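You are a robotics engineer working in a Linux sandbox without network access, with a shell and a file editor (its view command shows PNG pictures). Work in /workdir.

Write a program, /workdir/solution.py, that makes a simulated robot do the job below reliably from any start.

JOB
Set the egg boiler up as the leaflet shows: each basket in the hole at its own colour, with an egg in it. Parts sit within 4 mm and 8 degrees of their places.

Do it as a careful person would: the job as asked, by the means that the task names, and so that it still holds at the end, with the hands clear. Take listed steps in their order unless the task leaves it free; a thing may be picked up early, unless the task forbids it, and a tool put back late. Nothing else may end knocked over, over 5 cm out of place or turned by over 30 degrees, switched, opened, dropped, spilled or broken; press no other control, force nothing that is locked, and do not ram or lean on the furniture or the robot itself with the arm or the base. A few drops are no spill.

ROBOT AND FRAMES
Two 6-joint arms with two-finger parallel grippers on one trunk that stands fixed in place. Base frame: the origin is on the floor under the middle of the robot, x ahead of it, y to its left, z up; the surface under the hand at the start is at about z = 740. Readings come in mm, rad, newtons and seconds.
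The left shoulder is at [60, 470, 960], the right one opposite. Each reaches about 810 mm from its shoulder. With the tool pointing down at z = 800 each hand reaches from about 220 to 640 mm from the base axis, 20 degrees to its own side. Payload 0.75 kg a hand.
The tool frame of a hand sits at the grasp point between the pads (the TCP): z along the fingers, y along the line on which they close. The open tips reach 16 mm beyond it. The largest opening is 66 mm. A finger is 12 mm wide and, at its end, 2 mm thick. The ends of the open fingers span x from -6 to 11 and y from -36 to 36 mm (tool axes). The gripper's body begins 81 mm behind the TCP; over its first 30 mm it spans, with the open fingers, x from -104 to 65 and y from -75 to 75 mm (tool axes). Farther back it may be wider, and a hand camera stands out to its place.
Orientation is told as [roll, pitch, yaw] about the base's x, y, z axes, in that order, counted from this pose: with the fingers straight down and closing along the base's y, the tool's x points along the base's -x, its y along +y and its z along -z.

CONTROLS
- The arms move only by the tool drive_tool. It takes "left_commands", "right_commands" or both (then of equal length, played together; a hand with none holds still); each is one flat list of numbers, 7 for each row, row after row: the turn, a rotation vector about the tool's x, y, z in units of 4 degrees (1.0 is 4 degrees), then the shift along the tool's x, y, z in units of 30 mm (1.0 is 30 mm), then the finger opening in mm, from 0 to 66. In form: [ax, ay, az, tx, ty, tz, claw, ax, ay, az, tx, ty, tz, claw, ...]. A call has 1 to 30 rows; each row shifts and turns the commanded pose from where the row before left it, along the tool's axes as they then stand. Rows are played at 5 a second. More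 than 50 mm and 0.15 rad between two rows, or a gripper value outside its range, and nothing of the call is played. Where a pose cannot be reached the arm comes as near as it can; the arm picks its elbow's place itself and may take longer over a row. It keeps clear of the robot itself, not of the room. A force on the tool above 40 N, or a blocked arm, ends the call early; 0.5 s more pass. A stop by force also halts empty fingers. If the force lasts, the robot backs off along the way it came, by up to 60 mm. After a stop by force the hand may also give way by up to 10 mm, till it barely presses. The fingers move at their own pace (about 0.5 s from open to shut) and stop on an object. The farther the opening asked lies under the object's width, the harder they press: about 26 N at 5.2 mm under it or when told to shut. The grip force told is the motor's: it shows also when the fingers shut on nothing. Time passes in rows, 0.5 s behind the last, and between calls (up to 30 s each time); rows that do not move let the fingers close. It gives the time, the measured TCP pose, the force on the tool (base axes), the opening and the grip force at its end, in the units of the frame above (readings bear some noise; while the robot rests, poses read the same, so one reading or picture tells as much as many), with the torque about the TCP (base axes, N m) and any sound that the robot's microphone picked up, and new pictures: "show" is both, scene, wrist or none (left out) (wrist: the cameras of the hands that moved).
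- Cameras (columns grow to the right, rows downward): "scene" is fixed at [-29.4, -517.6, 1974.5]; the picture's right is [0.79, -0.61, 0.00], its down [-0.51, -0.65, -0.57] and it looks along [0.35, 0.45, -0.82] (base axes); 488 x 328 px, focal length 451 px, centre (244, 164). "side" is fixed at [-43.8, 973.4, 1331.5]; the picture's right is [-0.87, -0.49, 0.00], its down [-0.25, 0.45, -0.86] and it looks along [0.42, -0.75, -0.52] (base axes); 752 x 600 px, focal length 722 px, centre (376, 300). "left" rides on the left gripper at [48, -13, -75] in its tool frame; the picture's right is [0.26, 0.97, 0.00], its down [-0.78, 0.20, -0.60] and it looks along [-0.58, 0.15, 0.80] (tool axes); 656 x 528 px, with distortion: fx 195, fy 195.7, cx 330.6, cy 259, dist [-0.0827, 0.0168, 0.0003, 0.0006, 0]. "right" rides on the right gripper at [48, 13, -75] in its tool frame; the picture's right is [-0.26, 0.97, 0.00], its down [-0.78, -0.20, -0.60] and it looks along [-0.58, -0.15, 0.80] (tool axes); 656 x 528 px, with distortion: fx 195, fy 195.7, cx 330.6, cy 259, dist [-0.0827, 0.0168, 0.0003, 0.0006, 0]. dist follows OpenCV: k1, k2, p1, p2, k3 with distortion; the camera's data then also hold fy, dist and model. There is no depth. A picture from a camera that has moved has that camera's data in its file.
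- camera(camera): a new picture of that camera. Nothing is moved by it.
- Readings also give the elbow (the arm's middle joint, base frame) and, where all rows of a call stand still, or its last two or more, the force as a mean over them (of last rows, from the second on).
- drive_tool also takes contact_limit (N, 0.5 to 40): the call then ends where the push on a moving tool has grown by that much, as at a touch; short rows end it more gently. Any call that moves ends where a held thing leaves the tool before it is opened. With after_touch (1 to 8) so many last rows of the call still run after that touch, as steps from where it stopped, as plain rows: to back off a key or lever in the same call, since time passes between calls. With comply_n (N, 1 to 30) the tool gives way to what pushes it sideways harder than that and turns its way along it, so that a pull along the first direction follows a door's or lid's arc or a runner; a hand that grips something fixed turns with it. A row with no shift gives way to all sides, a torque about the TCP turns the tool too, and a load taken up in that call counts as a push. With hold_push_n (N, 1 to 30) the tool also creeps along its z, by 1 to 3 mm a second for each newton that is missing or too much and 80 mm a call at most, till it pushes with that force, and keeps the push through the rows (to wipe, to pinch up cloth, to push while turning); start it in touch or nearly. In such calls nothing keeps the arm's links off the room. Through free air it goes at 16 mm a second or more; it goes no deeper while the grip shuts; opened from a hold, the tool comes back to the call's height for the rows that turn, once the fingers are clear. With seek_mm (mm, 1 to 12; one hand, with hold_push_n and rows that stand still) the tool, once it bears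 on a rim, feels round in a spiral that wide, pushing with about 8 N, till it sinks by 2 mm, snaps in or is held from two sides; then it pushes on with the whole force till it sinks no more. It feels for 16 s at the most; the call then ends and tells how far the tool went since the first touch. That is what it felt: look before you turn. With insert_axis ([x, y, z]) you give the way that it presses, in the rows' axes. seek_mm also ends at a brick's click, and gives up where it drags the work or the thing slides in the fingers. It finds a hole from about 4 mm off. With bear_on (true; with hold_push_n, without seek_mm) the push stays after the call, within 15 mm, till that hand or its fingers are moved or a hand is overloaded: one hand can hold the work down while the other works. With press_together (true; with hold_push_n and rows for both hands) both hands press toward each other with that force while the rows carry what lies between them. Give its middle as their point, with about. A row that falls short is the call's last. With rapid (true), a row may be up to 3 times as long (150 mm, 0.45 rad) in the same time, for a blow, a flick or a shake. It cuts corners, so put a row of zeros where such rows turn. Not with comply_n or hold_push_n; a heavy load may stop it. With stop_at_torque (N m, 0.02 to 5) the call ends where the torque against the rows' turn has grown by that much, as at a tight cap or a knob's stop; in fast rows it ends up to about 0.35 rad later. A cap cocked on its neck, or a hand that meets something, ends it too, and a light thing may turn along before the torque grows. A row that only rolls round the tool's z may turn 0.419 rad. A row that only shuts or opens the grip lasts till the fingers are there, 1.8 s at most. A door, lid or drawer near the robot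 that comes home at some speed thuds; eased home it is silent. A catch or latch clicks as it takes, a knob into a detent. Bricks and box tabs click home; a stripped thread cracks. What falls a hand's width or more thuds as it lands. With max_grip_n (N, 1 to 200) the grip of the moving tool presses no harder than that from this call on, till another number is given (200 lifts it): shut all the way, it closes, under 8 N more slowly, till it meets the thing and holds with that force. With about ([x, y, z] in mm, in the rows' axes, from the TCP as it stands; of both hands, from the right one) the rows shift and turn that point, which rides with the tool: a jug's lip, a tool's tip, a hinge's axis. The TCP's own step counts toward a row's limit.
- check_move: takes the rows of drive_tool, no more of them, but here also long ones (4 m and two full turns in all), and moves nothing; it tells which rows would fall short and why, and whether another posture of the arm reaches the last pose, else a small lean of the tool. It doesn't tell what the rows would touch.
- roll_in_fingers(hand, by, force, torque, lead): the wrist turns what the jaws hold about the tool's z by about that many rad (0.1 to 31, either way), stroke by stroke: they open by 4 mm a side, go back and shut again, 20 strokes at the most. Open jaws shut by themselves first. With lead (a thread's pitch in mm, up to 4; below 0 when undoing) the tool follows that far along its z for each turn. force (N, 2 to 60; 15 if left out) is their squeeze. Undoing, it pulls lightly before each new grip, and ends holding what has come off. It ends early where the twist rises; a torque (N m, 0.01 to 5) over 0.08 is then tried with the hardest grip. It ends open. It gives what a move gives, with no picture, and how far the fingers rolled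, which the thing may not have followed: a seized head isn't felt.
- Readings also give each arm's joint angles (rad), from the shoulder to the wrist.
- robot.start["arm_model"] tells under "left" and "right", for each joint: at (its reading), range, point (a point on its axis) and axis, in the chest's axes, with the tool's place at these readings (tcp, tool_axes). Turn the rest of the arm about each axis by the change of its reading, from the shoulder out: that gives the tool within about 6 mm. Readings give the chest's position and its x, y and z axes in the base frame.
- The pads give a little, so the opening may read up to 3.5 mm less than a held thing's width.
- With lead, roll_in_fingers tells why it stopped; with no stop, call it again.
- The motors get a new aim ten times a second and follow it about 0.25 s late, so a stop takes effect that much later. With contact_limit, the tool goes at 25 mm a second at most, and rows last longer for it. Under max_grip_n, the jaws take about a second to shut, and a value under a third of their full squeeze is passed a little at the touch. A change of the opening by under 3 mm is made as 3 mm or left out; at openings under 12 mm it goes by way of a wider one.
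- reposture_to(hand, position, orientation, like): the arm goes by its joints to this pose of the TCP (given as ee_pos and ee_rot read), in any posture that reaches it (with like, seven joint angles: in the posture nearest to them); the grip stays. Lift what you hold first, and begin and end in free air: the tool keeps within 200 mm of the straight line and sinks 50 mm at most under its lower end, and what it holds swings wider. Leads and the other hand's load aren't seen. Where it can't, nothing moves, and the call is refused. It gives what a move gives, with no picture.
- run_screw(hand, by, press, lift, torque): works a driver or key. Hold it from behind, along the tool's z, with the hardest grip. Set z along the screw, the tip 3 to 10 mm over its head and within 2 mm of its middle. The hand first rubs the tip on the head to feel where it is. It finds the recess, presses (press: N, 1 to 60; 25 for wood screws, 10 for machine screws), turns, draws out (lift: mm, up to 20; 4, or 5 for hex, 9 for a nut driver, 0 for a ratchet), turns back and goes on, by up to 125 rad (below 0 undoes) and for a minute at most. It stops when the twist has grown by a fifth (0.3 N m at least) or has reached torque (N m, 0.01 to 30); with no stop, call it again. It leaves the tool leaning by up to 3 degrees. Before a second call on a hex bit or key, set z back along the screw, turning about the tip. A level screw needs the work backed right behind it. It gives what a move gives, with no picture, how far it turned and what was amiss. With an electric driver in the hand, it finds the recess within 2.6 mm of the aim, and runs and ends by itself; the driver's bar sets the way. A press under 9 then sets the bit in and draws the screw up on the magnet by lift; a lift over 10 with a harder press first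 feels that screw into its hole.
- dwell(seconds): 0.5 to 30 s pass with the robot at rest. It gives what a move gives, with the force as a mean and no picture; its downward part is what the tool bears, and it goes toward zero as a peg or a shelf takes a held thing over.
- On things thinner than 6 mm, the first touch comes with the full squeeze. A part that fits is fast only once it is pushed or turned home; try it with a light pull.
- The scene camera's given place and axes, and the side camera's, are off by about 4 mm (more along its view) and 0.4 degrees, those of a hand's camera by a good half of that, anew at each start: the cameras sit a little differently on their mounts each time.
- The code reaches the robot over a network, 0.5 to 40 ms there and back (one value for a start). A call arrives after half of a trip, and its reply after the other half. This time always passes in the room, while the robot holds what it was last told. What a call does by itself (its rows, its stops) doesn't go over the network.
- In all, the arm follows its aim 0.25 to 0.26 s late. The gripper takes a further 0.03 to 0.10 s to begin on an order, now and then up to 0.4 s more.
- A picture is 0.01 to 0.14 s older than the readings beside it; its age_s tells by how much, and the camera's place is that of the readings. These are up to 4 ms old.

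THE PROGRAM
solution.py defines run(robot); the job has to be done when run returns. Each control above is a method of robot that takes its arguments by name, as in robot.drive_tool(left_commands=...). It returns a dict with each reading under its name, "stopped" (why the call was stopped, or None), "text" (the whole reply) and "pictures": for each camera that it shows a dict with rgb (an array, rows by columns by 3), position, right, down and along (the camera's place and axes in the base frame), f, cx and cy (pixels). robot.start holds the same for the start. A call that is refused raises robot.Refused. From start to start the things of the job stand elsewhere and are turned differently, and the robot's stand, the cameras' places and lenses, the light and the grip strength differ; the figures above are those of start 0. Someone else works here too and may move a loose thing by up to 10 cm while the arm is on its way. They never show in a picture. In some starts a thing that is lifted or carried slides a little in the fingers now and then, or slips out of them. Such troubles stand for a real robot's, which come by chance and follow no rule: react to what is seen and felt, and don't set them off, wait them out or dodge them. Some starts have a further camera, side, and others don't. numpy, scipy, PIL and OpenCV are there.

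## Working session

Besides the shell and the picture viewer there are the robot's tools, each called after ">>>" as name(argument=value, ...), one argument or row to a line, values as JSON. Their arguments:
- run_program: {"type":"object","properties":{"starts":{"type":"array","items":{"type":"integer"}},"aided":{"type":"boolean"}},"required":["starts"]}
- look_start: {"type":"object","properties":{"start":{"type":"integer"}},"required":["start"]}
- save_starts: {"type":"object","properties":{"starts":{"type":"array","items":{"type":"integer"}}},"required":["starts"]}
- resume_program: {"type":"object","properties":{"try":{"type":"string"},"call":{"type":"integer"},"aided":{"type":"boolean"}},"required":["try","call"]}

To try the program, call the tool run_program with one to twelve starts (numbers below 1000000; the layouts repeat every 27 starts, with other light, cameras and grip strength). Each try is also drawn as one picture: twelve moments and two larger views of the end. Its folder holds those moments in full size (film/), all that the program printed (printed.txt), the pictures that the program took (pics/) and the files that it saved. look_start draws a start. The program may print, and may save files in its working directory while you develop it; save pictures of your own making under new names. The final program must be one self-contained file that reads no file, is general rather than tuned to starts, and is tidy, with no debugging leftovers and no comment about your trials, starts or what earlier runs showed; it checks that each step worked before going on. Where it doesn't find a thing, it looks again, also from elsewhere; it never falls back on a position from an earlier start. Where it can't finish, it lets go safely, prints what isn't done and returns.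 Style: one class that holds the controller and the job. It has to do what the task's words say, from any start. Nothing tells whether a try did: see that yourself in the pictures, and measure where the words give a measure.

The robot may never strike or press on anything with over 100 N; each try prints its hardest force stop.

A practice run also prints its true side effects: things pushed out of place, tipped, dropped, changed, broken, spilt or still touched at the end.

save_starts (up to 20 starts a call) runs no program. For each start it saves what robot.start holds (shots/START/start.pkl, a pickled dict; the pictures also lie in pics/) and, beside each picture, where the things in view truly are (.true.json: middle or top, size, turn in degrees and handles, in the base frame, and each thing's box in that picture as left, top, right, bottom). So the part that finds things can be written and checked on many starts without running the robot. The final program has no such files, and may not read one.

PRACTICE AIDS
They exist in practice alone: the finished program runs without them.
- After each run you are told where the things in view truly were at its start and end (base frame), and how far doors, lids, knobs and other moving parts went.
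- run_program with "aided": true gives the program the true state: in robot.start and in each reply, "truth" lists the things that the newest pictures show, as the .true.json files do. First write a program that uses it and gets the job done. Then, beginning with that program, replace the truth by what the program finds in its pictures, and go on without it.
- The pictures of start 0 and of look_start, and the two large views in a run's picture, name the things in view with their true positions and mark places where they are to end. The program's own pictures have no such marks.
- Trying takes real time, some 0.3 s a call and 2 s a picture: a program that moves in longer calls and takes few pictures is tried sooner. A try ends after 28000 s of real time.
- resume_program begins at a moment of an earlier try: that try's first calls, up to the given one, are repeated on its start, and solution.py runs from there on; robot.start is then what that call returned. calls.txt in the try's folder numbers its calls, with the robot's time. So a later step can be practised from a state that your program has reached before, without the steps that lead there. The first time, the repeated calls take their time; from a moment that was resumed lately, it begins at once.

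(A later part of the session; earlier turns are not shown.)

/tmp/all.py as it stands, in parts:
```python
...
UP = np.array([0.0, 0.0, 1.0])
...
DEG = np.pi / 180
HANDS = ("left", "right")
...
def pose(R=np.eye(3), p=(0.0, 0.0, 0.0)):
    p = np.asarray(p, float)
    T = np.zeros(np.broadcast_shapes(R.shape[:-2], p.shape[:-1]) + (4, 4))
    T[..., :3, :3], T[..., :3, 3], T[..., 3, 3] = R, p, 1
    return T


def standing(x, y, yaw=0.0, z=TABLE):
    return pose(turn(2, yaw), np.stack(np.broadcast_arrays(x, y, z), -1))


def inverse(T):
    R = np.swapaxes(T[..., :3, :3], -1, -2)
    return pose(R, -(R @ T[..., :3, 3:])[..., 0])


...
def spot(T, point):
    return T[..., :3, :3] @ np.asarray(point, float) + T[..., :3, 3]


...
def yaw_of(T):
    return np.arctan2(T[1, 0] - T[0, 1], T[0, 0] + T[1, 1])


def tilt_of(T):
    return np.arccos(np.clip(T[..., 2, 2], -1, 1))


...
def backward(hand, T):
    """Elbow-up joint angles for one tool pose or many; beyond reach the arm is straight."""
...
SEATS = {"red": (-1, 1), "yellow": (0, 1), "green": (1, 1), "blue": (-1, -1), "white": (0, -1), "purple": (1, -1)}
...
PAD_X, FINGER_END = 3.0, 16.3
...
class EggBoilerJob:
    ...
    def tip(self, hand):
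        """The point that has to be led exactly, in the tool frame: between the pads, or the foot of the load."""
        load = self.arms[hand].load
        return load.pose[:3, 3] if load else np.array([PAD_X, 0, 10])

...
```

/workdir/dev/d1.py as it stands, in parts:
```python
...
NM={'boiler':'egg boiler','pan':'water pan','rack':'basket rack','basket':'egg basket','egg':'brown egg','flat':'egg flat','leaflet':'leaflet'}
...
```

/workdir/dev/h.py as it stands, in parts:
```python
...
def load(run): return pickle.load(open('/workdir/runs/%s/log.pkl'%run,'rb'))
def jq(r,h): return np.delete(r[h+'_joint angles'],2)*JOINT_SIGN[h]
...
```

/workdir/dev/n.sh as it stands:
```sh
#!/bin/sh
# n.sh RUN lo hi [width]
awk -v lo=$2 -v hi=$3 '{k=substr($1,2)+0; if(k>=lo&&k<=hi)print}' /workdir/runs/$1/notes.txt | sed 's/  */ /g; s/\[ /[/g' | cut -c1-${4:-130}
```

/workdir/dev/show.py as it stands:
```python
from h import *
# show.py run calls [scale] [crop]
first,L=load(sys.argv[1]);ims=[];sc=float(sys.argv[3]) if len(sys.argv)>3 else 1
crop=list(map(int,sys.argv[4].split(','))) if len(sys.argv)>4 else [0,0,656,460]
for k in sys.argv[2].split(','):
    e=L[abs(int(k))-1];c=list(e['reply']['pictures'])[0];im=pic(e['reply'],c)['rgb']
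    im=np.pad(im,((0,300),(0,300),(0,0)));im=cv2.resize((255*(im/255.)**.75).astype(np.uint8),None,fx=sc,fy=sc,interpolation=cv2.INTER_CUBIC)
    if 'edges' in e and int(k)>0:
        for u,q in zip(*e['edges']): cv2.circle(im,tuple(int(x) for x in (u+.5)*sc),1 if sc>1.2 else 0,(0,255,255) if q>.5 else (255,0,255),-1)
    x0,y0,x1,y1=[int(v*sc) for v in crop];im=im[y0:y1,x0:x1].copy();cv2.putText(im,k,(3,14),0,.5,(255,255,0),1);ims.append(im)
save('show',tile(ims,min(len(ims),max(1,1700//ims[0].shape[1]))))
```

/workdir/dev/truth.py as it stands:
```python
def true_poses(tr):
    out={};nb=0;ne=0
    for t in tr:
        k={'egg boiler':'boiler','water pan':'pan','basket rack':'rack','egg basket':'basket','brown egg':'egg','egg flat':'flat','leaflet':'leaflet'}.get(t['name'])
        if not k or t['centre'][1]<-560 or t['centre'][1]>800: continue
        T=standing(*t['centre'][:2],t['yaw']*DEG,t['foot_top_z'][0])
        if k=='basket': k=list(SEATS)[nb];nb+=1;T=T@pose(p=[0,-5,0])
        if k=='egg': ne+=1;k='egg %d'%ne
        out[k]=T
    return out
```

View /workdir/v/show.png

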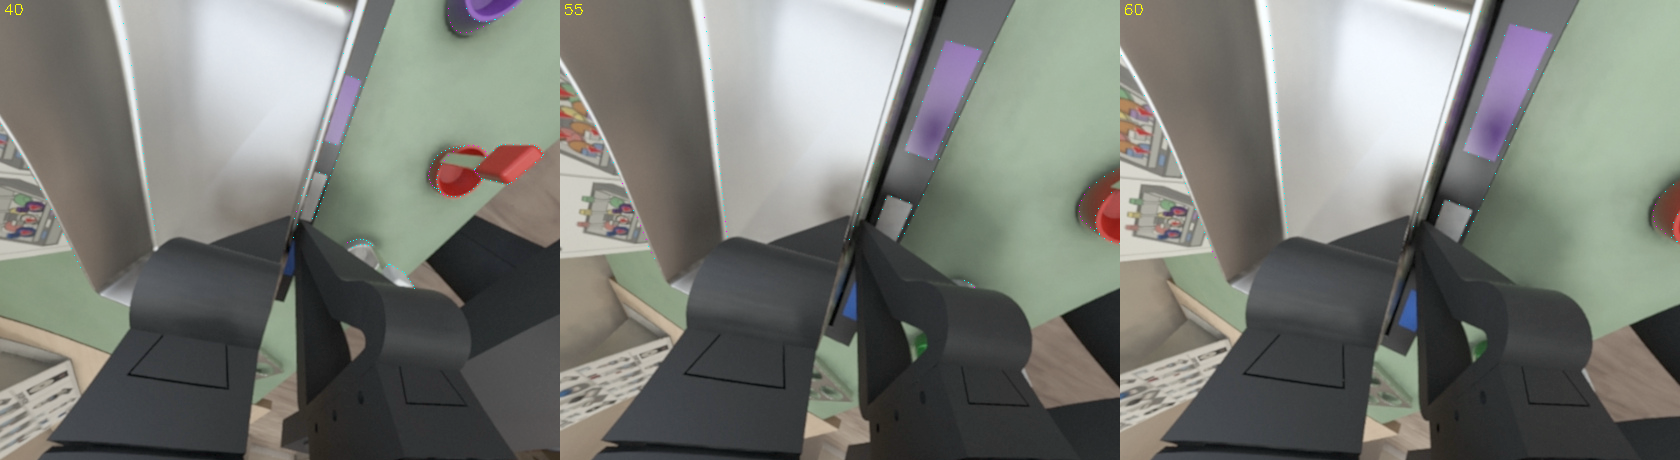

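```bash
cd /workdir/dev && export OMP_NUM_THREADS=1 OPENBLAS_NUM_THREADS=1 && cat > pn.py <<'E'
from h import *
# pan carry: per picture true tilt, and true height of the rim over the fingertip
for run in sys.argv[1:]:
    f,L=load(run);out=[];r=f
    for k,e in enumerate(L[:130]):
        if e['call']!='camera': r=e.get('reply',r);continue
        h=e['args']['camera']
        if 'belief' not in e or h not in HANDS or e['before']['arms'][h]['load']!='pan': continue
        t=[t for t in e['reply']['truth'] if t['name']=='water pan']
        if not t: continue
        t=t[0];T=e['tools'][h];tip=spot(T,(PAD_X,0,FINGER_END));p=spot(inverse(e['belief']['pan']),tip)
        if not out: out.append('F%.0f'%r[h+'_grasp_force'])
        rel=Rotation.from_matrix((inverse(e['belief']['pan'])@T)[:3,:3]).as_matrix()
        if len(out)<6: out.append('| t%d dz%.0f w%.1f ov%.0f r%.0f'%(t['tilt'],tip[2]-t['centre'][2],r[h+'_gripper_width'],70-p[2],np.arcsin(rel[2,1])/DEG*np.sign(rel[1,1]*p[1])))
    print(run[-2:],*out)
E
python3 pn.py $(cd ../runs; ls -d 012_*) $(cd ../runs; ls -d 011_* | head -8)
```

```text
58 F23 | t0 dz19 w3.0 ov18 r-0 | t5 dz25 w3.0 ov18 r-5 | t4 dz23 w3.8 ov12 r-7 | t2 dz21 w3.8 ov12 r-7 | t10 dz20 w3.5 ov12 r-6
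63 F21 | t0 dz20 w2.7 ov14 r-0 | t8 dz30 w3.5 ov13 r-5 | t8 dz29 w4.3 ov21 r-13 | t1 dz22 w4.7 ov21 r-16 | t1 dz19 w4.7 ov22 r-17
75 F33 | t0 dz20 w2.7 ov15 r-0 | t3 dz23 w2.7 ov15 r-3 | t1 dz22 w2.7 ov17 r-5 | t2 dz18 w2.7 ov18 r-5 | t2 dz18 w2.7 ov18 r-5
76 F33 | t0 dz20 w2.7 ov15 r-1 | t4 dz24 w2.7 ov9 r-1 | t3 dz25 w2.7 ov6 r-0 | t3 dz25 w2.7 ov5 r-0 | t3 dz25 w2.7 ov5 r-0
84 F33 | t0 dz19 w2.6 ov15 r0 | t3 dz24 w2.6 ov15 r-3 | t2 dz21 w2.6 ov16 r-4 | t1 dz20 w2.6 ov16 r-4 | t0 dz19 w2.6 ov16 r-4
85 F33 | t0 dz18 w2.7 ov17 r-1 | t3 dz22 w2.7 ov18 r-4 | t0 dz25 w2.7 ov6 r-1 | t3 dz28 w2.7 ov6 r-1 | t3 dz27 w2.7 ov6 r-1
90 F30 | t0 dz20 w2.9 ov14 r1 | t4 dz24 w2.6 ov13 r-2 | t1 dz23 w2.6 ov13 r-2 | t2 dz22 w2.6 ov14 r-1 | t10 dz22 w2.6 ov14 r-1
92 F33 | t0 dz20 w2.6 ov9 r2 | t3 dz23 w2.6 ov9 r-1 | t4 dz25 w2.6 ov8 r-0 | t4 dz24 w2.6 ov8 r-0 | t3 dz23 w2.6 ov8 r-0
97 F24 | t0 dz19 w2.6 ov15 r0 | t3 dz24 w2.6 ov15 r-3 | t2 dz21 w2.6 ov15 r-3 | t2 dz22 w3.0 ov14 r-3 | t1 dz22 w3.0 ov14 r-3
98 F32 | t0 dz20 w2.9 ov15 r-0 | t3 dz24 w2.6 ov16 r-4 | t1 dz21 w2.6 ov15 r-4 | t1 dz21 w2.6 ov15 r-4 | t1 dz20 w2.6 ov15 r-4
56 F33 | t0 dz20 w2.6 ov14 r-0 | t3 dz23 w2.6 ov17 r-4 | t1 dz21 w2.6 ov14 r-3 | t2 dz23 w2.6 ov17 r-5 | t2 dz19 w2.6 ov18 r-5
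59 F33 | t0 dz18 w2.6 ov5 r4 | t15 dz48 w3.2 ov4 r9 | t0 dz20 w2.9 ov15 r-0 | t4 dz24 w2.6 ov15 r-4 | t1 dz22 w2.6 ov17 r-5
60 F33 | t0 dz18 w2.7 ov15 r1 | t4 dz22 w2.7 ov15 r-2 | t2 dz21 w2.7 ov15 r-3 | t2 dz19 w2.7 ov15 r-3 | t2 dz20 w2.7 ov15 r-3
61 F32 | t0 dz20 w2.8 ov13 r-0 | t3 dz24 w2.8 ov12 r-3 | t2 dz23 w2.8 ov12 r-1 | t3 dz23 w2.8 ov12 r-0 | t5 dz26 w2.8 ov11 r-2
62 F25 | t0 dz22 w3.1 ov14 r-0 | t5 dz29 w2.8 ov15 r-5 | t1 dz22 w2.8 ov15 r-5 | t2 dz22 w2.8 ov15 r-6 | t1 dz21 w2.8 ov15 r-6
64 F22 | t0 dz20 w2.9 ov13 r0 | t8 dz30 w3.6 ov11 r-7 | t0 dz20 w3.0 ov13 r1 | t8 dz29 w3.6 ov11 r-6 | t5 dz28 w4.2 ov13 r-12
65 F33 | t0 dz20 w2.8 ov15 r-1 | t3 dz24 w2.8 ov15 r-4 | t1 dz22 w2.8 ov15 r-4 | t1 dz21 w2.8 ov15 r-5 | t1 dz21 w2.8 ov6 r-0
66 F27 | t0 dz21 w3.0 ov15 r0 | t5 dz28 w2.8 ov14 r-4 | t1 dz23 w2.8 ov15 r-5 | t1 dz21 w2.8 ov15 r-5 | t4 dz33 w3.5 ov16 r-13
```

```bash
cd /workdir/dev && export OMP_NUM_THREADS=1 OPENBLAS_NUM_THREADS=1 && cat > st.py <<'E'
from h import *
# st.py RUN call : rows of a call as postures, and the reply
f,L=load(sys.argv[1]);k=int(sys.argv[2]);e=L[k-1];h='left' if 'left_commands' in e['args'] else 'right'
rows=np.reshape(e['args'][h+'_commands'],(-1,7));T=e['aim'][h];out=[T]
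for r in rows[::-1]:
    T=T@inverse(pose(Rotation.from_rotvec(r[:3]*4*DEG).as_matrix(),r[3:6]*30));out.append(T)
for T in out[::-1]: print(T[:3,3].round(),backward(h,T))
r=e['reply'];print(r['stopped'],r[h+'_ee_pos'],jq(r,h),r[h+'_ft_force'],r['clock'])
for t in r.get('truth',[]):
    if t['name'] in sys.argv[3:]: print(t['name'],t['centre'],t['yaw'],t['tilt'])
E
python3 st.py 012_start58 38 "water pan" leaflet; python3 st.py 012_start58 37 "water pan" leaflet | tail -3;  grep -h "STOP" ../runs/011_start69/notes.txt | cut -c1-30
```

```text
[668. 129. 803.] [-0.54  1.31  0.2   0.11  1.58  1.37]
[668. 128. 808.] [-0.54  1.31  0.2   0.11  1.59  1.37]
[668. 128. 817.] [-0.54  1.29  0.2   0.1   1.59  1.37]
[667. 127. 830.] [-0.54  1.27  0.2   0.09  1.6   1.37]
[667. 127. 844.] [-0.54  1.25  0.2   0.08  1.61  1.37]
[666. 127. 857.] [-0.54  1.23  0.2   0.07  1.62  1.37]
[665. 127. 870.] [-0.53  1.22  0.2   0.06  1.63  1.37]
[664. 127. 884.] [-0.53  1.2   0.2   0.06  1.64  1.38]
[663. 128. 897.] [-0.53  1.18  0.2   0.05  1.66  1.38]
[662. 129. 910.] [-0.53  1.16  0.2   0.04  1.67  1.38]
[657. 129. 916.] [-0.53  1.15  0.2   0.03  1.68  1.41]
[651. 127. 916.] [-0.53  1.15  0.2   0.03  1.68  1.46]
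[644. 125. 915.] [-0.54  1.14  0.2   0.02  1.68  1.51]
[637. 123. 915.] [-0.55  1.14  0.2   0.02  1.69  1.56]
[630. 121. 914.] [-0.55  1.14  0.2   0.02  1.69  1.61]
[623. 120. 914.] [-0.56  1.14  0.2   0.02  1.69  1.66]
[617. 118. 913.] [-0.57  1.14  0.2   0.02  1.7   1.72]
[610. 117. 913.] [-0.58  1.14  0.2   0.01  1.7   1.77]
[603. 115. 912.] [-0.58  1.14  0.2   0.01  1.7   1.82]
[596. 114. 912.] [-0.59  1.14  0.2   0.01  1.71  1.87]
[589. 113. 912.] [-0.6   1.14  0.2   0.01  1.71  1.92]
[582. 112. 911.] [-0.6   1.14  0.2   0.01  1.71  1.97]
[575. 111. 911.] [-0.61  1.13  0.2   0.    1.72  2.02]
[569. 110. 911.] [-0.62  1.13  0.2   0.    1.72  2.07]
[562. 109. 910.] [-0.62  1.13  0.2   0.    1.72  2.12]
[555. 108. 910.] [-0.63  1.13  0.2  -0.    1.73  2.17]
[548. 107. 910.] [-0.64  1.13  0.2  -0.    1.73  2.22]
[541. 107. 909.] [-0.65  1.07  0.31 -0.01  1.68  2.27]
[534. 106. 909.] [-0.65  0.99  0.47 -0.01  1.6   2.32]
[527. 106. 909.] [-0.66  0.94  0.56 -0.01  1.56  2.37]
[520. 105. 909.] [-0.67  0.9   0.64 -0.01  1.53  2.42]
stopped in row 9 (left hand): the force on the tool passed its limit at 40 N (the readings are from after the stop); the commanded pose is now the measured one [629.1, 351.4, 873.0] [-0.22  1.05  0.47  0.06  1.66  0.61] [-3.8, 1.4, -3.1] 93.3
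water pan [677.0, 400.0, 830.0] 132.0 7
leaflet [816.0, 16.0, 873.0] -95.0 0
[39 110] STOP clock: 110.0left
[40 112] STOP clock: 111.9leftTraceback (most recent call last):
  File "/workdir/dev/st.py", line 4, in <module>
    rows=np.reshape(e['args'][h+'_commands'],(-1,7));T=e['aim'][h];out=[T]
                    ~~~~~~~~~^^^^^^^^^^^^^^^
KeyError: 'right_commands'
```

```bash
cd /workdir/dev && export OMP_NUM_THREADS=1 OPENBLAS_NUM_THREADS=1 && for s in 58 85 90 75 97 98 84 92 76; do echo -n "$s: "; grep " width " ../runs/012_start$s/notes.txt | awk '$4>30{printf "%.0f ", $4}'; echo; done; ./n.sh 012_start75 500 502 | tail -3;  ./n.sh 012_start75 679 681 | tail -3; ./n.sh 012_start75 1174 1176 | tail -3; cat > sl.py <<'E'
from h import *
import re
# outcome of each egg placed in a basket: slide, true tilt before / after release
for st in sys.argv[2].split(','):
    run='%s_start%s'%(sys.argv[1],st);f,L=load(run);out=[];cur=None
    def egg(k,name):
        while 'belief' not in L[k-1]: k-=1
        c=spot(L[k-1]['belief'][name],28*UP);ts=[t for t in L[k-1]['reply']['truth'] if t['name']=='brown egg']
        return min(ts,key=lambda t:np.linalg.norm(t['centre']-c))
    for l in open('/workdir/runs/%s/notes.txt'%run):
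        m=re.match(r'\[(\d+) \d+\] (\S+) ?(.*)',l)
        if not m: continue
        k,w,r=int(m[1]),m[2],m[3]
        if w=='route': cur=r[:5] if r.startswith('egg') else None
        if w=='place' and cur: pl=r.split()
        if w=='bottom': kb=k
        if w=='released' and cur and pl[1]!='None':
            a,b=egg(kb,cur),egg(k,cur);out.append('%d%s c%.0f s%.0f z%d t%d>%d'%(k,pl[1][0],float(pl[0]),float(pl[-1]),a['centre'][2]-796,a['tilt'],b['tilt']))
    print(st,' | '.join(out))
E
python3 sl.py 012 58,85,90,75,97,98,84,92,76
```

```text
58: 40 40 40 42 40 40 41 40 41 41 41 41 41 
85: 41 41 41 41 41 41 40 40 41 41 41 41 
90: 41 40 41 41 41 40 41 42 41 40 39 41 40 41 
75: 42 42 51 45 40 42 41 46 41 40 42 42 42 41 42 44 46 45 
97: 41 41 42 41 42 40 41 41 41 41 40 41 42 
98: 42 41 41 41 41 42 42 41 41 
84: 41 41 41 41 42 42 42 42 41 42 41 42 
92: 42 42 42 41 41 41 41 41 41 43 41 41 
76: 42 40 40 42 40 41 42 
[500 648] bottom [-1.9 -1.5 -2.2] -2.94 [1. -0.4 -2.2] [-5.7, -4.9, 1.6]
[501 650] width 51.10 8.20 [2.2 -1.5 -1.9 0.8 0.3 0.5]
[502 651] SETBACK the grip missed
[679 880] bottom [-0.9 -1. -1.1] -1.85 [1.6 0. 0.2] [-1.4, -1.1, 2.0]
[680 882] width 46.40 8.30 [0.4 1.1 -1.2 -0.8 0.4 -2.1]
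[681 884] SETBACK the grip missed
[1174 1624] bottom [-0. 0.5 -0.6] -0.36 [-1.8 -0.7 -2.6] [1.5, -1.6, 1.6]
[1175 1630] width 46.30 9.20 [0.4 0.2 -0.6 -3.4 0.3 2.1]
[1176 1632] SETBACK the grip missed
58 536r c4 s0 z0 t5>4 | 638g c18 s16 z17 t1>2 | 751b c5 s1 z0 t1>0 | 892p c9 s12 z11 t4>0 | 967y c11 s13 z13 t4>5 | 1051w c4 s6 z6 t3>2
85 487r c5 s3 z1 t3>0 | 562g c10 s16 z14 t0>0 | 641b c5 s0 z0 t2>0 | 726p c7 s2 z1 t2>1 | 810y c4 s1 z0 t1>0 | 890w c3 s6 z5 t2>0
90 541r c3 s0 z0 t3>0 | 584g c10 s16 z16 t7>11 | 691b c5 s0 z1 t3>1 | 758p c7 s11 z8 t0>0 | 835y c2 s0 z0 t1>0 | 935w c5 s11 z11 t2>0 | 1035g c12 s10 z9 t6>17 | 1161g c9 s12 z13 t2>0
75 463r c5 s0 z0 t2>0 | 591g c3 s0 z0 t2>1 | 668b c3 s0 z0 t3>2 | 733p c16 s11 z9 t1>19 | 844y c2 s0 z0 t2>0 | 924w c2 s0 z4 t5>0 | 1077p c5 s0 z0 t2>0 | 1124y c2 s0 z0 t3>0 | 1282y c1 s0 z0 t6>6
97 496r c3 s0 z0 t1>0 | 573g c3 s0 z0 t2>2 | 658b c3 s0 z0 t3>2 | 738p c3 s0 z0 t4>3 | 823y c2 s0 z0 t2>0 | 916w c2 s0 z1 t1>0
98 426r c4 s1 z0 t2>1 | 468g c3 s0 z0 t7>5 | 509b c3 s0 z0 t1>1 | 581p c3 s0 z0 t1>1 | 682y c1 s0 z0 t2>0 | 782w c2 s0 z0 t0>0
84 382r c6 s10 z8 t4>1 | 460g c4 s0 z0 t3>0 | 544b c4 s1 z2 t1>0 | 731p c3 s0 z0 t2>2 | 808y c1 s0 z0 t1>0 | 846w c1 s0 z0 t2>0
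92 480r c3 s0 z0 t2>0 | 588g c3 s0 z0 t1>1 | 666b c7 s2 z1 t4>1 | 743p c5 s0 z0 t3>0 | 822y c2 s0 z0 t2>1 | 942w c2 s0 z0 t2>2
76 368r c5 s7 z5 t2>1 | 448g c3 s0 z0 t5>0 | 525b c3 s0 z0 t1>0 | 632p c3 s0 z0 t0>0
```

```bash
cd /workdir/dev && export OMP_NUM_THREADS=1 OPENBLAS_NUM_THREADS=1 && python3 - <<'E'
from h import *
f,L=load('012_start75')
for k,e in enumerate(L):
    if e['call']=='drive_tool' and e['args'].get('max_grip_n')==10:
        h='left' if 'left_commands' in e['args'] else 'right';r=e['reply']
        prev=[x['reply'] for x in L[k-3:k] if x['call']=='drive_tool'][-1];nx=[x['reply'] for x in L[k+1:k+5] if x['call']=='drive_tool'][:3]
        cam=L[k-1];T=cam['tools'][h];tip=spot(T,(PAD_X,0,FINGER_END));t=min([t for t in r['truth'] if t['name']=='brown egg'],key=lambda t:np.linalg.norm(t['centre']-tip))
        if r[h+'_gripper_width']>43 or k<470: print(k+1,h[0],'dt%.1f'%(r['clock']-prev['clock']),'w',prev[h+'_gripper_width'],r[h+'_gripper_width'],r[h+'_grasp_force'],[x[h+'_gripper_width'] for x in nx],'move %.0e'%np.abs(np.reshape(e['args'][h+'_commands'],(-1,7))[:,:6]).max(),'tip',tip.round(),'lean%.0f'%(180-tilt_of(T)/DEG),t['centre'],t['tilt'])
E
python3 show.py 012_start75 500,679,1174 1 40,0,600,460
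```

```text
399 r dt2.2 w 57.1 41.6 7.6 [41.6, 41.6, 41.6] move 4e-17 tip [ 458. -135.  766.] lean0 [454.0, -126.0, 772.0] 0
435 l dt2.1 w 56.9 41.6 8.0 [41.6, 41.6, 41.6] move 6e-16 tip [298.  11. 760.] lean20 [296.0, 16.0, 768.0] 1
501 r dt1.6 w 56.5 51.1 8.2 [57.2, 57.2, 57.2] move 7e-17 tip [ 521. -134.  763.] lean10 [519.0, -125.0, 772.0] 0
523 r dt5.9 w 57.1 45.0 8.1 [41.6, 41.6, 41.6] move 8e-16 tip [ 522. -132.  764.] lean5 [521.0, -122.0, 772.0] 1
680 r dt1.9 w 57.4 46.4 8.3 [57.4, 57.4, 57.4] move 1e-16 tip [ 458. -260.  764.] lean10 [452.0, -253.0, 772.0] 0
1094 l dt6.1 w 57.4 43.6 9.3 [42.7, 40.9, 40.9] move 5e-16 tip [514.  58. 788.] lean18 [510.0, 64.0, 796.0] 1
1175 l dt5.9 w 57.1 46.3 9.2 [57.1, 57.2, 57.2] move 7e-16 tip [516.  60. 790.] lean26 [511.0, 63.0, 796.0] 0
1254 l dt5.9 w 56.9 44.8 8.7 [41.6, 41.6, 41.6] move 4e-16 tip [515.  59. 786.] lean22 [511.0, 63.0, 796.0] 3
```

View /workdir/v/show.png

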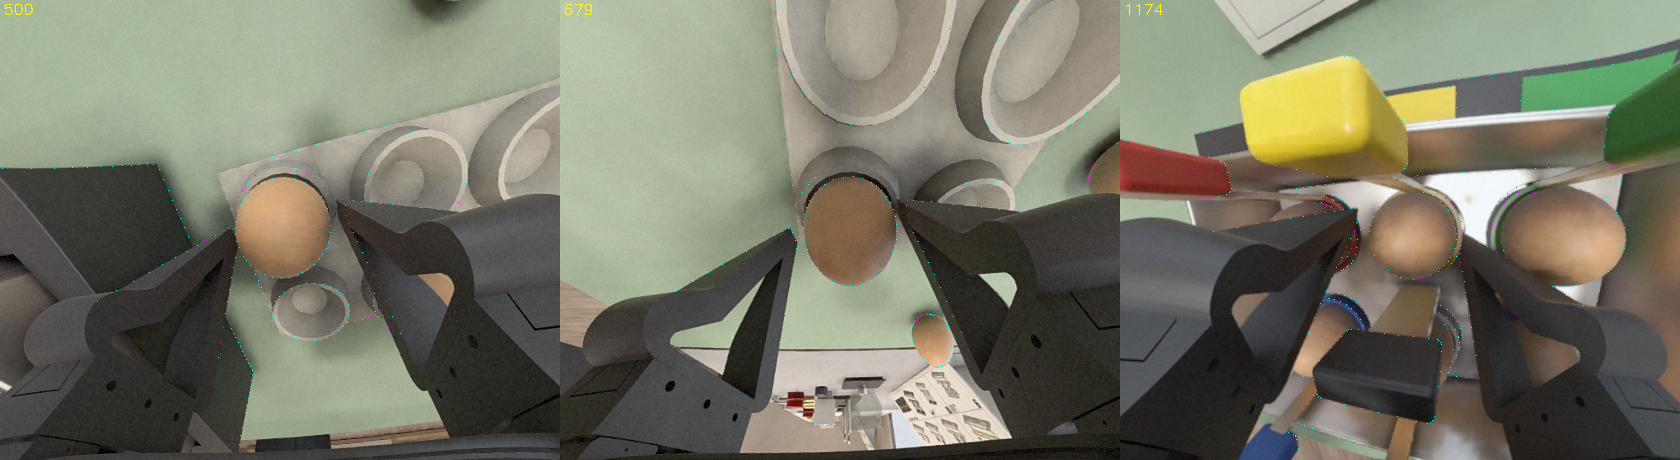

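```bash
cd /workdir/dev && export OMP_NUM_THREADS=1 OPENBLAS_NUM_THREADS=1 && cat > rk.py <<'E'
from h import *
from d1 import NM
# history of true and believed offsets in the boiler frame: rk.py RUN starts names step
for st in sys.argv[2].split(','):
  f,L=load(sys.argv[1]+'_start'+st);nxt=0;step=int(sys.argv[4]);idx=[k for k,e in enumerate(L) if 'belief' in e and k>110]
  for k in idx:
    e=L[k]
    if k<nxt and k!=idx[-1]: continue
    tr=e['reply']['truth'];b=[t for t in tr if t['name']=='egg boiler']
    if not b or 'boiler' not in e['belief']: continue
    b=b[0];B=standing(*b['centre'][:2],b['yaw']*DEG,0);out=[];nxt=k+step
    for n in sys.argv[3].split(','):
        if n not in e['belief']: continue
        T=inverse(e['belief']['boiler'])@e['belief'][n];c=spot(T,(0,5*(n in SEATS),0))[:2];home=np.multiply(SEATS.get(n,(0,0)),(63,39))
        ts=[t for t in tr if t['name']==NM['basket' if n in SEATS else n]]
        if np.linalg.norm(c-home)>12 or not ts: continue
        t=min(ts,key=lambda t:np.linalg.norm(spot(inverse(B),t['centre'])[:2]-home));p=spot(inverse(B),t['centre'])[:2]-home
        out.append('%s T(%.1f,%.1f,%d) B(%.1f,%.1f,%.1f)'%(n[:3],*p,(t['yaw']-b['yaw']+90)%180-90,*(c-home),(yaw_of(T)/DEG+90)%180-90))
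    print(st,k+1,*out)
E
python3 rk.py 012 92 pan,rack,green 110;  python3 rk.py 012 84,85,90,97 rack,red,green,blue,purple 2000 | awk 'NR%2==0'
```

```text
92 112 pan T(1.1,-0.9,0) B(-0.8,-1.1,-0.1) rac T(-0.0,0.0,0) B(0.6,0.2,-0.6)
92 222 pan T(1.1,-0.9,0) B(-0.6,-0.1,-0.1) rac T(1.9,1.2,0) B(1.8,0.7,0.5) gre T(2.7,1.9,-3) B(2.8,2.8,-2.8)
92 335 pan T(1.1,-0.9,0) B(-0.5,-0.6,0.0) rac T(-0.0,0.0,0) B(0.4,-0.1,-0.3) gre T(1.0,-1.3,-1) B(-0.2,0.1,-1.4)
92 447 pan T(1.1,-0.9,0) B(1.5,-1.4,-0.2) rac T(-0.0,0.0,0) B(0.1,-0.1,-0.0) gre T(1.0,-1.3,-1) B(1.0,-0.9,-0.4)
92 561 pan T(1.1,-0.9,0) B(1.4,-0.2,0.1) rac T(-0.0,0.0,0) B(0.8,-0.7,-0.2) gre T(1.0,-1.3,-1) B(1.1,-0.3,-1.4)
92 671 pan T(1.1,-0.9,0) B(0.0,-1.4,-0.1) rac T(2.2,-1.8,-1) B(1.7,-2.0,-0.9) gre T(4.2,-4.0,-4) B(2.2,-1.9,-3.8)
92 782 pan T(1.1,-0.9,0) B(1.1,-1.9,0.4) rac T(2.2,-1.8,-1) B(2.4,-1.8,-0.9) gre T(4.2,-4.0,-4) B(3.2,-3.3,-3.8)
92 894 pan T(1.1,-0.9,0) B(-0.9,-0.9,-0.0) rac T(2.2,-1.8,-1) B(1.9,-1.7,-0.6) gre T(3.2,-4.1,-4) B(2.1,-2.7,-5.6)
92 949 pan T(1.1,-0.9,0) B(-0.4,-0.9,0.1) rac T(2.2,-1.8,-1) B(1.7,-1.7,-0.7) gre T(3.2,-4.1,-4) B(2.0,-3.7,-5.8)
84 852 rac T(0.2,-1.0,-1) B(0.5,-0.8,-0.7) red T(-0.5,-1.5,1) B(0.0,-0.7,1.5) gre T(1.8,-3.2,-3) B(1.8,-2.3,-2.9) blu T(-0.1,-0.6,0) B(0.7,-0.4,-1.3) pur T(-1.1,-0.9,-2) B(-0.8,-0.5,-1.3)
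85 896 rac T(1.0,-0.1,-1) B(1.1,0.6,-0.6) red T(2.7,1.3,1) B(1.9,1.3,1.4) gre T(1.8,-1.4,-1) B(1.2,-0.5,-1.7) blu T(0.3,2.3,3) B(0.5,2.5,3.0) pur T(1.4,-0.6,-1) B(1.3,-0.0,-0.3)
90 1193 rac T(-0.2,-1.0,0) B(0.2,-0.6,0.1) red T(-1.1,-2.4,2) B(-0.8,-1.9,2.8) gre T(-1.2,-1.9,4) B(-0.7,-0.5,4.1) blu T(0.7,-0.1,0) B(0.9,-0.0,-0.0) pur T(-0.9,-1.2,-1) B(-0.4,-0.7,-0.0)
97 923 rac T(-1.0,-0.0,1) B(-1.0,-0.2,0.2) red T(-1.4,-0.2,1) B(-0.7,0.6,0.9) gre T(-1.3,0.2,1) B(-2.2,-1.1,-0.4) blu T(-1.7,-0.3,0) B(-1.5,-0.5,-0.7) pur T(0.3,2.2,1) B(-0.4,0.8,0.4)
```

```bash
cd /workdir/dev && export OMP_NUM_THREADS=1 OPENBLAS_NUM_THREADS=1 && python3 sum.py 012 92 | cut -c1-120 | sed -n 3,40p;  ./n.sh 012_start92 645 666 110 | grep -v look
```

```text
 59 rack>pan L12 c0 P b@95(1,-0,0|8) ok(0.6,1) 
 102 red>rac L12 c0 P ok(1.6,0) 
 138 yellow>rac L12 c1 P ok(1.4,2) 
 177 green>rac L12 c0 P ok(3.5,3) 
 215 green>rac L12 c1 P ok(3.4,0) 
 239 green>rac L12 c1 P ok(2.5,1) 
 262 blue>rac R12 c3 T 
 298 yellow>rac L12 c0 P ok(1.0,1) 
 324 blue>rac L12 c0 P ok(1.9,2) 
 362 white>rac L12 c0 P b@394(1,-1,3|7) ok(1.3,1) 
 401 purple>rac L12 c0 P ok(0.4,0) 
 439 e3>red L43 c5 P ok(1.6,0) 
 480 e6>gre R43 c7 T b@512(1,3,2|10) 
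 519 green>rac L12 c1 P ok(1.0,2) 
 544 e6>gre L43 c3 P b@581(-1,0,1|7) ok(4.6,0) 
 588 e2>blu R43 c7 T 
 625 e2>blu L43 c3 P ok(1.8,0) 
 666 e1>pur R43 c6 T 
 702 e1>pur L43 c3 P ok(1.1,0) 
 743 e5>yel R43 c7 T 
 782 e5>yel L43 c2 P b@815(4,1,-0|-1) ok(2.2,0) 
 822 e4>whi R43 c5 slid@836(-8,2,-0) slid@841(-4,4,1) T SETB@859(e4 does not show as expected) SEEK@859(e4 False 30.21 0
 866 e4>whi L43 c7 T 
 904 e4>whi L43 c2 P b@935(4,0,-3|-0) ok(0.9,0) rev(e1 2.49 73.73 0.68) rev(e2 1.82 77.84 0.69) rev(e3 2.10 62.04 0.70) 
[653 802] hop l z788 err [-0.7 0.2 0.2] [0. 0.3 -1. ] trim [-0.8 -1.7 1.5]
[654 803] hop l z782 err [0.4 0.2 -0.2] [0. 0.2 -0.8] trim [0.3 -1.5 1.3]
[655 803] slid egg 2 0.70 0.75 0.44 0.51 [0. -0.5 0.8 1.2 0.7 -0.2]
[656 805] hop l z775 err [-0.6 -0.7 -0.9] [-0.4 1.5 -1.7] trim [-0.2 -1.4 1.4]
[657 806] hop l z769 err [-0.1 -1.1 1.3] [-0.5 1.4 -1.7] trim [0.2 -1. 2.3]
[658 807] hop l z769 err [-0.3 -0.2 -0.5] [-0.3 1.5 -1.8] trim [0.1 -0.3 0.9]
[659 807] bottom [-0.1 0.1 -1.5] -0.93 [0.1 -0.3 0.9] [-1.9, 1.3, 1.7]
[662 809] hop l z799 err [-0.2 0.5 -3. ] [0.2 0.4 0.1] trim [-0.4 -1.4 1.3]
[663 811] hop l z805 err [0.6 0.1 0.2] [-0.2 0.4 -0.2] trim [-0.2 -1.6 4.2]
[664 812] hop l z817 err [-0. 0.6 -1.2] [-0.1 0.5 -0.3] trim [-0.5 -1.3 3.7]
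[666 814] released egg 2 [462.6 260.4 767.8] [1.8 0.2 0.4 0. ] 0.70
[666 814] route egg 1 purple right 6.16 43 [372.4 27.9 0.2 0. ]
```

```bash
cd /workdir/dev && export OMP_NUM_THREADS=1 OPENBLAS_NUM_THREADS=1 && python3 rk.py 012 92 rack,green 1 | awk '$2>195 && $2<265' | cut -c4-; ./n.sh 012_start92 200 215 100 | grep -v look
```

```text
196 rac T(-0.0,0.0,0) B(-0.4,-0.1,-0.4) gre T(-1.0,-1.5,1) B(-3.5,-4.5,-0.2)
198 rac T(-0.0,0.0,0) B(0.3,-0.4,-0.2) gre T(1.8,0.8,0) B(-0.2,-0.8,-0.4)
200 rac T(-0.0,0.0,0) B(0.4,-0.5,-0.2) gre T(1.9,-0.2,1) B(0.1,-1.5,0.1)
203 rac T(-0.0,0.0,0) B(0.4,-0.3,-0.1) gre T(2.7,1.9,1) B(0.8,0.1,0.1)
206 rac T(0.9,1.1,0) B(1.1,0.2,-0.1) gre T(1.7,1.8,1) B(0.5,0.1,0.1)
208 rac T(1.9,1.2,0) B(1.9,0.6,0.1) gre T(1.7,1.8,1) B(0.1,-0.0,0.0)
210 rac T(1.9,1.2,0) B(1.9,0.8,0.4) gre T(2.7,1.9,-3) B(2.7,2.8,-3.5)
215 rac T(1.9,1.2,0) B(1.8,0.9,0.4) gre T(2.7,1.9,-3) B(2.5,2.7,-3.4)
217 rac T(1.9,1.2,0) B(1.8,0.9,0.4) gre T(2.7,1.9,-3) B(2.6,2.8,-3.3)
219 rac T(1.9,1.2,0) B(1.8,0.8,0.5) gre T(2.7,1.9,-3) B(2.8,2.8,-3.3)
222 rac T(1.9,1.2,0) B(1.8,0.7,0.5) gre T(2.7,1.9,-3) B(2.8,2.8,-2.8)
225 rac T(1.9,1.2,0) B(1.8,0.8,0.4) gre T(2.7,1.9,-3) B(3.0,2.9,-3.0)
227 rac T(1.9,1.2,0) B(2.0,0.8,0.3) gre T(2.7,1.9,-3) B(3.0,2.2,-3.3)
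229 rac T(1.1,-0.9,-1) B(1.6,-0.8,-0.3) gre T(1.0,-1.3,0) B(-2.2,-3.6,-0.2)
232 rac T(1.9,1.2,0) B(2.4,0.6,0.2) gre T(1.7,1.8,0) B(-0.1,0.4,0.1)
234 rac T(1.9,1.2,0) B(2.3,1.1,0.2) gre T(2.7,1.9,0) B(0.4,1.9,-3.8)
239 rac T(1.9,1.2,0) B(2.4,1.2,0.3) gre T(2.7,1.9,0) B(2.4,2.4,0.2)
241 rac T(1.9,1.2,0) B(2.3,1.3,0.3) gre T(2.7,1.9,0) B(2.6,2.6,0.5)
243 rac T(1.9,1.2,0) B(2.2,1.3,0.3) gre T(2.7,1.9,0) B(2.7,2.7,1.1)
246 rac T(1.9,1.2,0) B(2.3,1.3,0.2) gre T(2.7,1.9,0) B(3.1,2.7,1.5)
249 rac T(1.9,1.2,0) B(2.3,1.4,0.2) gre T(2.7,1.9,0) B(3.1,2.9,1.1)
251 rac T(1.9,1.2,0) B(2.4,1.2,0.2) gre T(2.7,1.9,0) B(-0.4,2.0,0.0)
253 rac T(1.9,1.2,0) B(2.3,0.4,0.0) gre T(0.9,-0.3,0) B(-0.6,-0.5,-0.2)
255 rac T(2.0,0.2,-1) B(2.1,-0.6,-0.3) gre T(1.0,-1.3,0) B(-1.0,-2.1,-0.2)
257 rac T(2.0,0.2,-1) B(1.9,-0.6,-0.4) gre T(2.0,-2.2,0) B(0.4,-1.8,-3.2)
262 rac T(2.0,0.2,-1) B(2.0,-0.7,-0.4) gre T(2.0,-2.2,0) B(2.4,-0.5,1.0)
[201 280] hop l z782 err [1. -0.7 3.3] [-0.2 -0.4 -0. ] trim [0.7 -1.6 3. ]
[202 281] hop l z780 err [0.3 -0.1 -1.1] [-0.1 -0.3 -0. ] trim [-0.2 -1. -0.4]
[204 283] hop l z773 err [0.4 -0.3 0.9] [-0.3 -0.4 0. ] trim [-0.1 -1.1 0.6]
[205 284] hop l z768 err [0.5 -0.2 1.6] [-0.3 -0.5 -0.1] trim [-0.1 -1.1 -0.3]
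[207 285] hop l z764 err [-0.1 0.7 -0.1] [-0.4 -0.4 -0.1] trim [-0.3 -1. -2. ]
[208 285] bottom [-0.9 1.6 -0.3] -0.15 [-0.3 -1. -2. ] [0.2, 0.4, 2.6]
[211 288] hop l z861 err [1.4 -0.7 2.5] [-0.3 -0.4 0.1] trim [0.7 -1.4 0.9]
[212 289] hop l z867 err [0. 0.4 -4. ] [-0.3 -0.3 0.1] trim [-1. -0.5 -1.8]
[213 290] hop l z879 err [-0.9 0.7 -1.8] [-0.5 0.3 0.1] trim [-1. -0.5 2. ]
[215 292] released green [522.6 127.5 763.7] [3.5 0.3 0.7 3.4] 0.61
[215 292] route green rack left 0.52 12 [3.5 0.3 0.7 3.4]
```

```bash
cd /workdir/dev && export OMP_NUM_THREADS=1 OPENBLAS_NUM_THREADS=1 && cat > tu.py <<'E'
from h import *
from d1 import NM
import re
# touch-ups: believed and true error before > after
def true_off(L,k,n):
    for e in L[k-1::-1]:
        tr=e.get('reply',{}).get('truth',[]);b=[t for t in tr if t['name']=='egg boiler']
        if b and e['call']=='camera': break
    b=b[0];B=inverse(standing(*b['centre'][:2],b['yaw']*DEG,0));home=np.multiply(SEATS.get(n,(0,0)),(63,39))
    t=min([t for t in tr if t['name']==NM['basket' if n in SEATS else n]],key=lambda t:np.linalg.norm(spot(B,t['centre'])[:2]-home))
    egg=[x for x in tr if x['name']=='brown egg' and np.linalg.norm(spot(B,x['centre'])[:2]-home)<15]
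    return np.linalg.norm(spot(B,t['centre'])[:2]-home),egg[0]['tilt'] if egg else None
for run in sys.argv[1:]:
    f,L=load(run);out=[];cur=None
    for l in open('/workdir/runs/%s/notes.txt'%run):
        m=re.match(r'\[(\d+) \d+\] (\S+) ?(.*)',l)
        if not m: continue
        k,w,r=int(m[1]),m[2],m[3]
        if w=='route':
            mf=[float(x) for x in re.findall(r'[\d.]+',r[r.index('['):])];cur=(r.split()[0],k,mf,r.split()[4]) if not r.startswith('egg') and mf[0]<8 and mf[1]<5 else None
        if w=='released' and cur:
            a,b=true_off(L,cur[1]+3,cur[0]),true_off(L,k,cur[0]);out.append('%s%s b%.1f %.1f>%.1f%s'%(cur[0][:2],cur[3],cur[2][0],a[0],b[0],'' if a[1] is None else ' EGG t%d>%s'%(a[1],b[1])))
    if out: print(run[-2:],' | '.join(out))
E
python3 tu.py $(cd ../runs; ls -d 012_*) > /tmp/f1.txt & python3 tu.py $(cd ../runs; ls -d 011_*|grep -v 65) > /tmp/f2.txt; wait; cat /tmp/f1.txt /tmp/f2.txt
```

```text
58 bl12 b1.2 1.3>1.3 | gr12 b1.5 2.1>1.3 EGG t2>1
75 re12 b2.9 3.4>2.4 EGG t0>0 | pu12 b2.8 4.2>0.3 EGG t19>19 | ye12 b1.7 1.5>1.1 EGG t0>0 | ye12 b3.7 4.5>2.2 EGG t0>0 | pu12 b3.3 4.7>0.3 EGG t0>0 | gr12 b1.2 1.4>0.4 EGG t0>0
76 ye12 b0.8 0.5>0.6 | pu12 b2.5 0.4>1.3 EGG t0>0
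90 pu12 b1.6 2.1>0.7 | bl12 b1.7 2.9>1.0 EGG t0>0 | ye12 b3.6 3.2>0.9 EGG t0>0 | bl12 b2.1 3.2>0.7 EGG t0>0
92 gr12 b3.5 3.3>3.3 | gr12 b3.4 3.3>3.0 | ye12 b3.4 1.6>1.2 | gr12 b1.3 1.6>1.6
98 pu12 b3.3 3.3>1.4 EGG t1>0 | re12 b3.3 0.3>1.9 EGG t1>0
59 re12 b2.0 1.4>0.0 EGG t2>0
60 gr12 b2.1 2.7>1.3 | gr12 b3.2 1.3>0.4 | gr12 b0.7 1.6>2.2 EGG t0>0
61 re12 b3.4 1.5>2.0 EGG t1>0 | pu12 b2.4 0.7>1.6 EGG t0>0
62 re12 b3.5 1.0>1.7 EGG t1>0 | re12 b3.9 1.4>0.4 EGG t0>0
64 pu12 b3.7 1.5>1.5 EGG t0>0 | ye12 b4.5 4.5>0.8 EGG t1>0
67 ye12 b1.2 2.8>1.8
69 bl12 b3.4 1.4>0.9 | pu12 b3.3 2.6>2.1
70 gr12 b2.1 2.6>3.5 | ye12 b3.5 1.7>0.4 | gr12 b1.2 3.5>2.6 | ye12 b3.6 3.4>0.6 | wh12 b0.9 0.6>0.4 | bl12 b3.8 4.6>0.7 EGG t0>0
71 ye12 b1.6 1.2>0.9 | re12 b4.0 1.1>0.8 EGG t0>0
```

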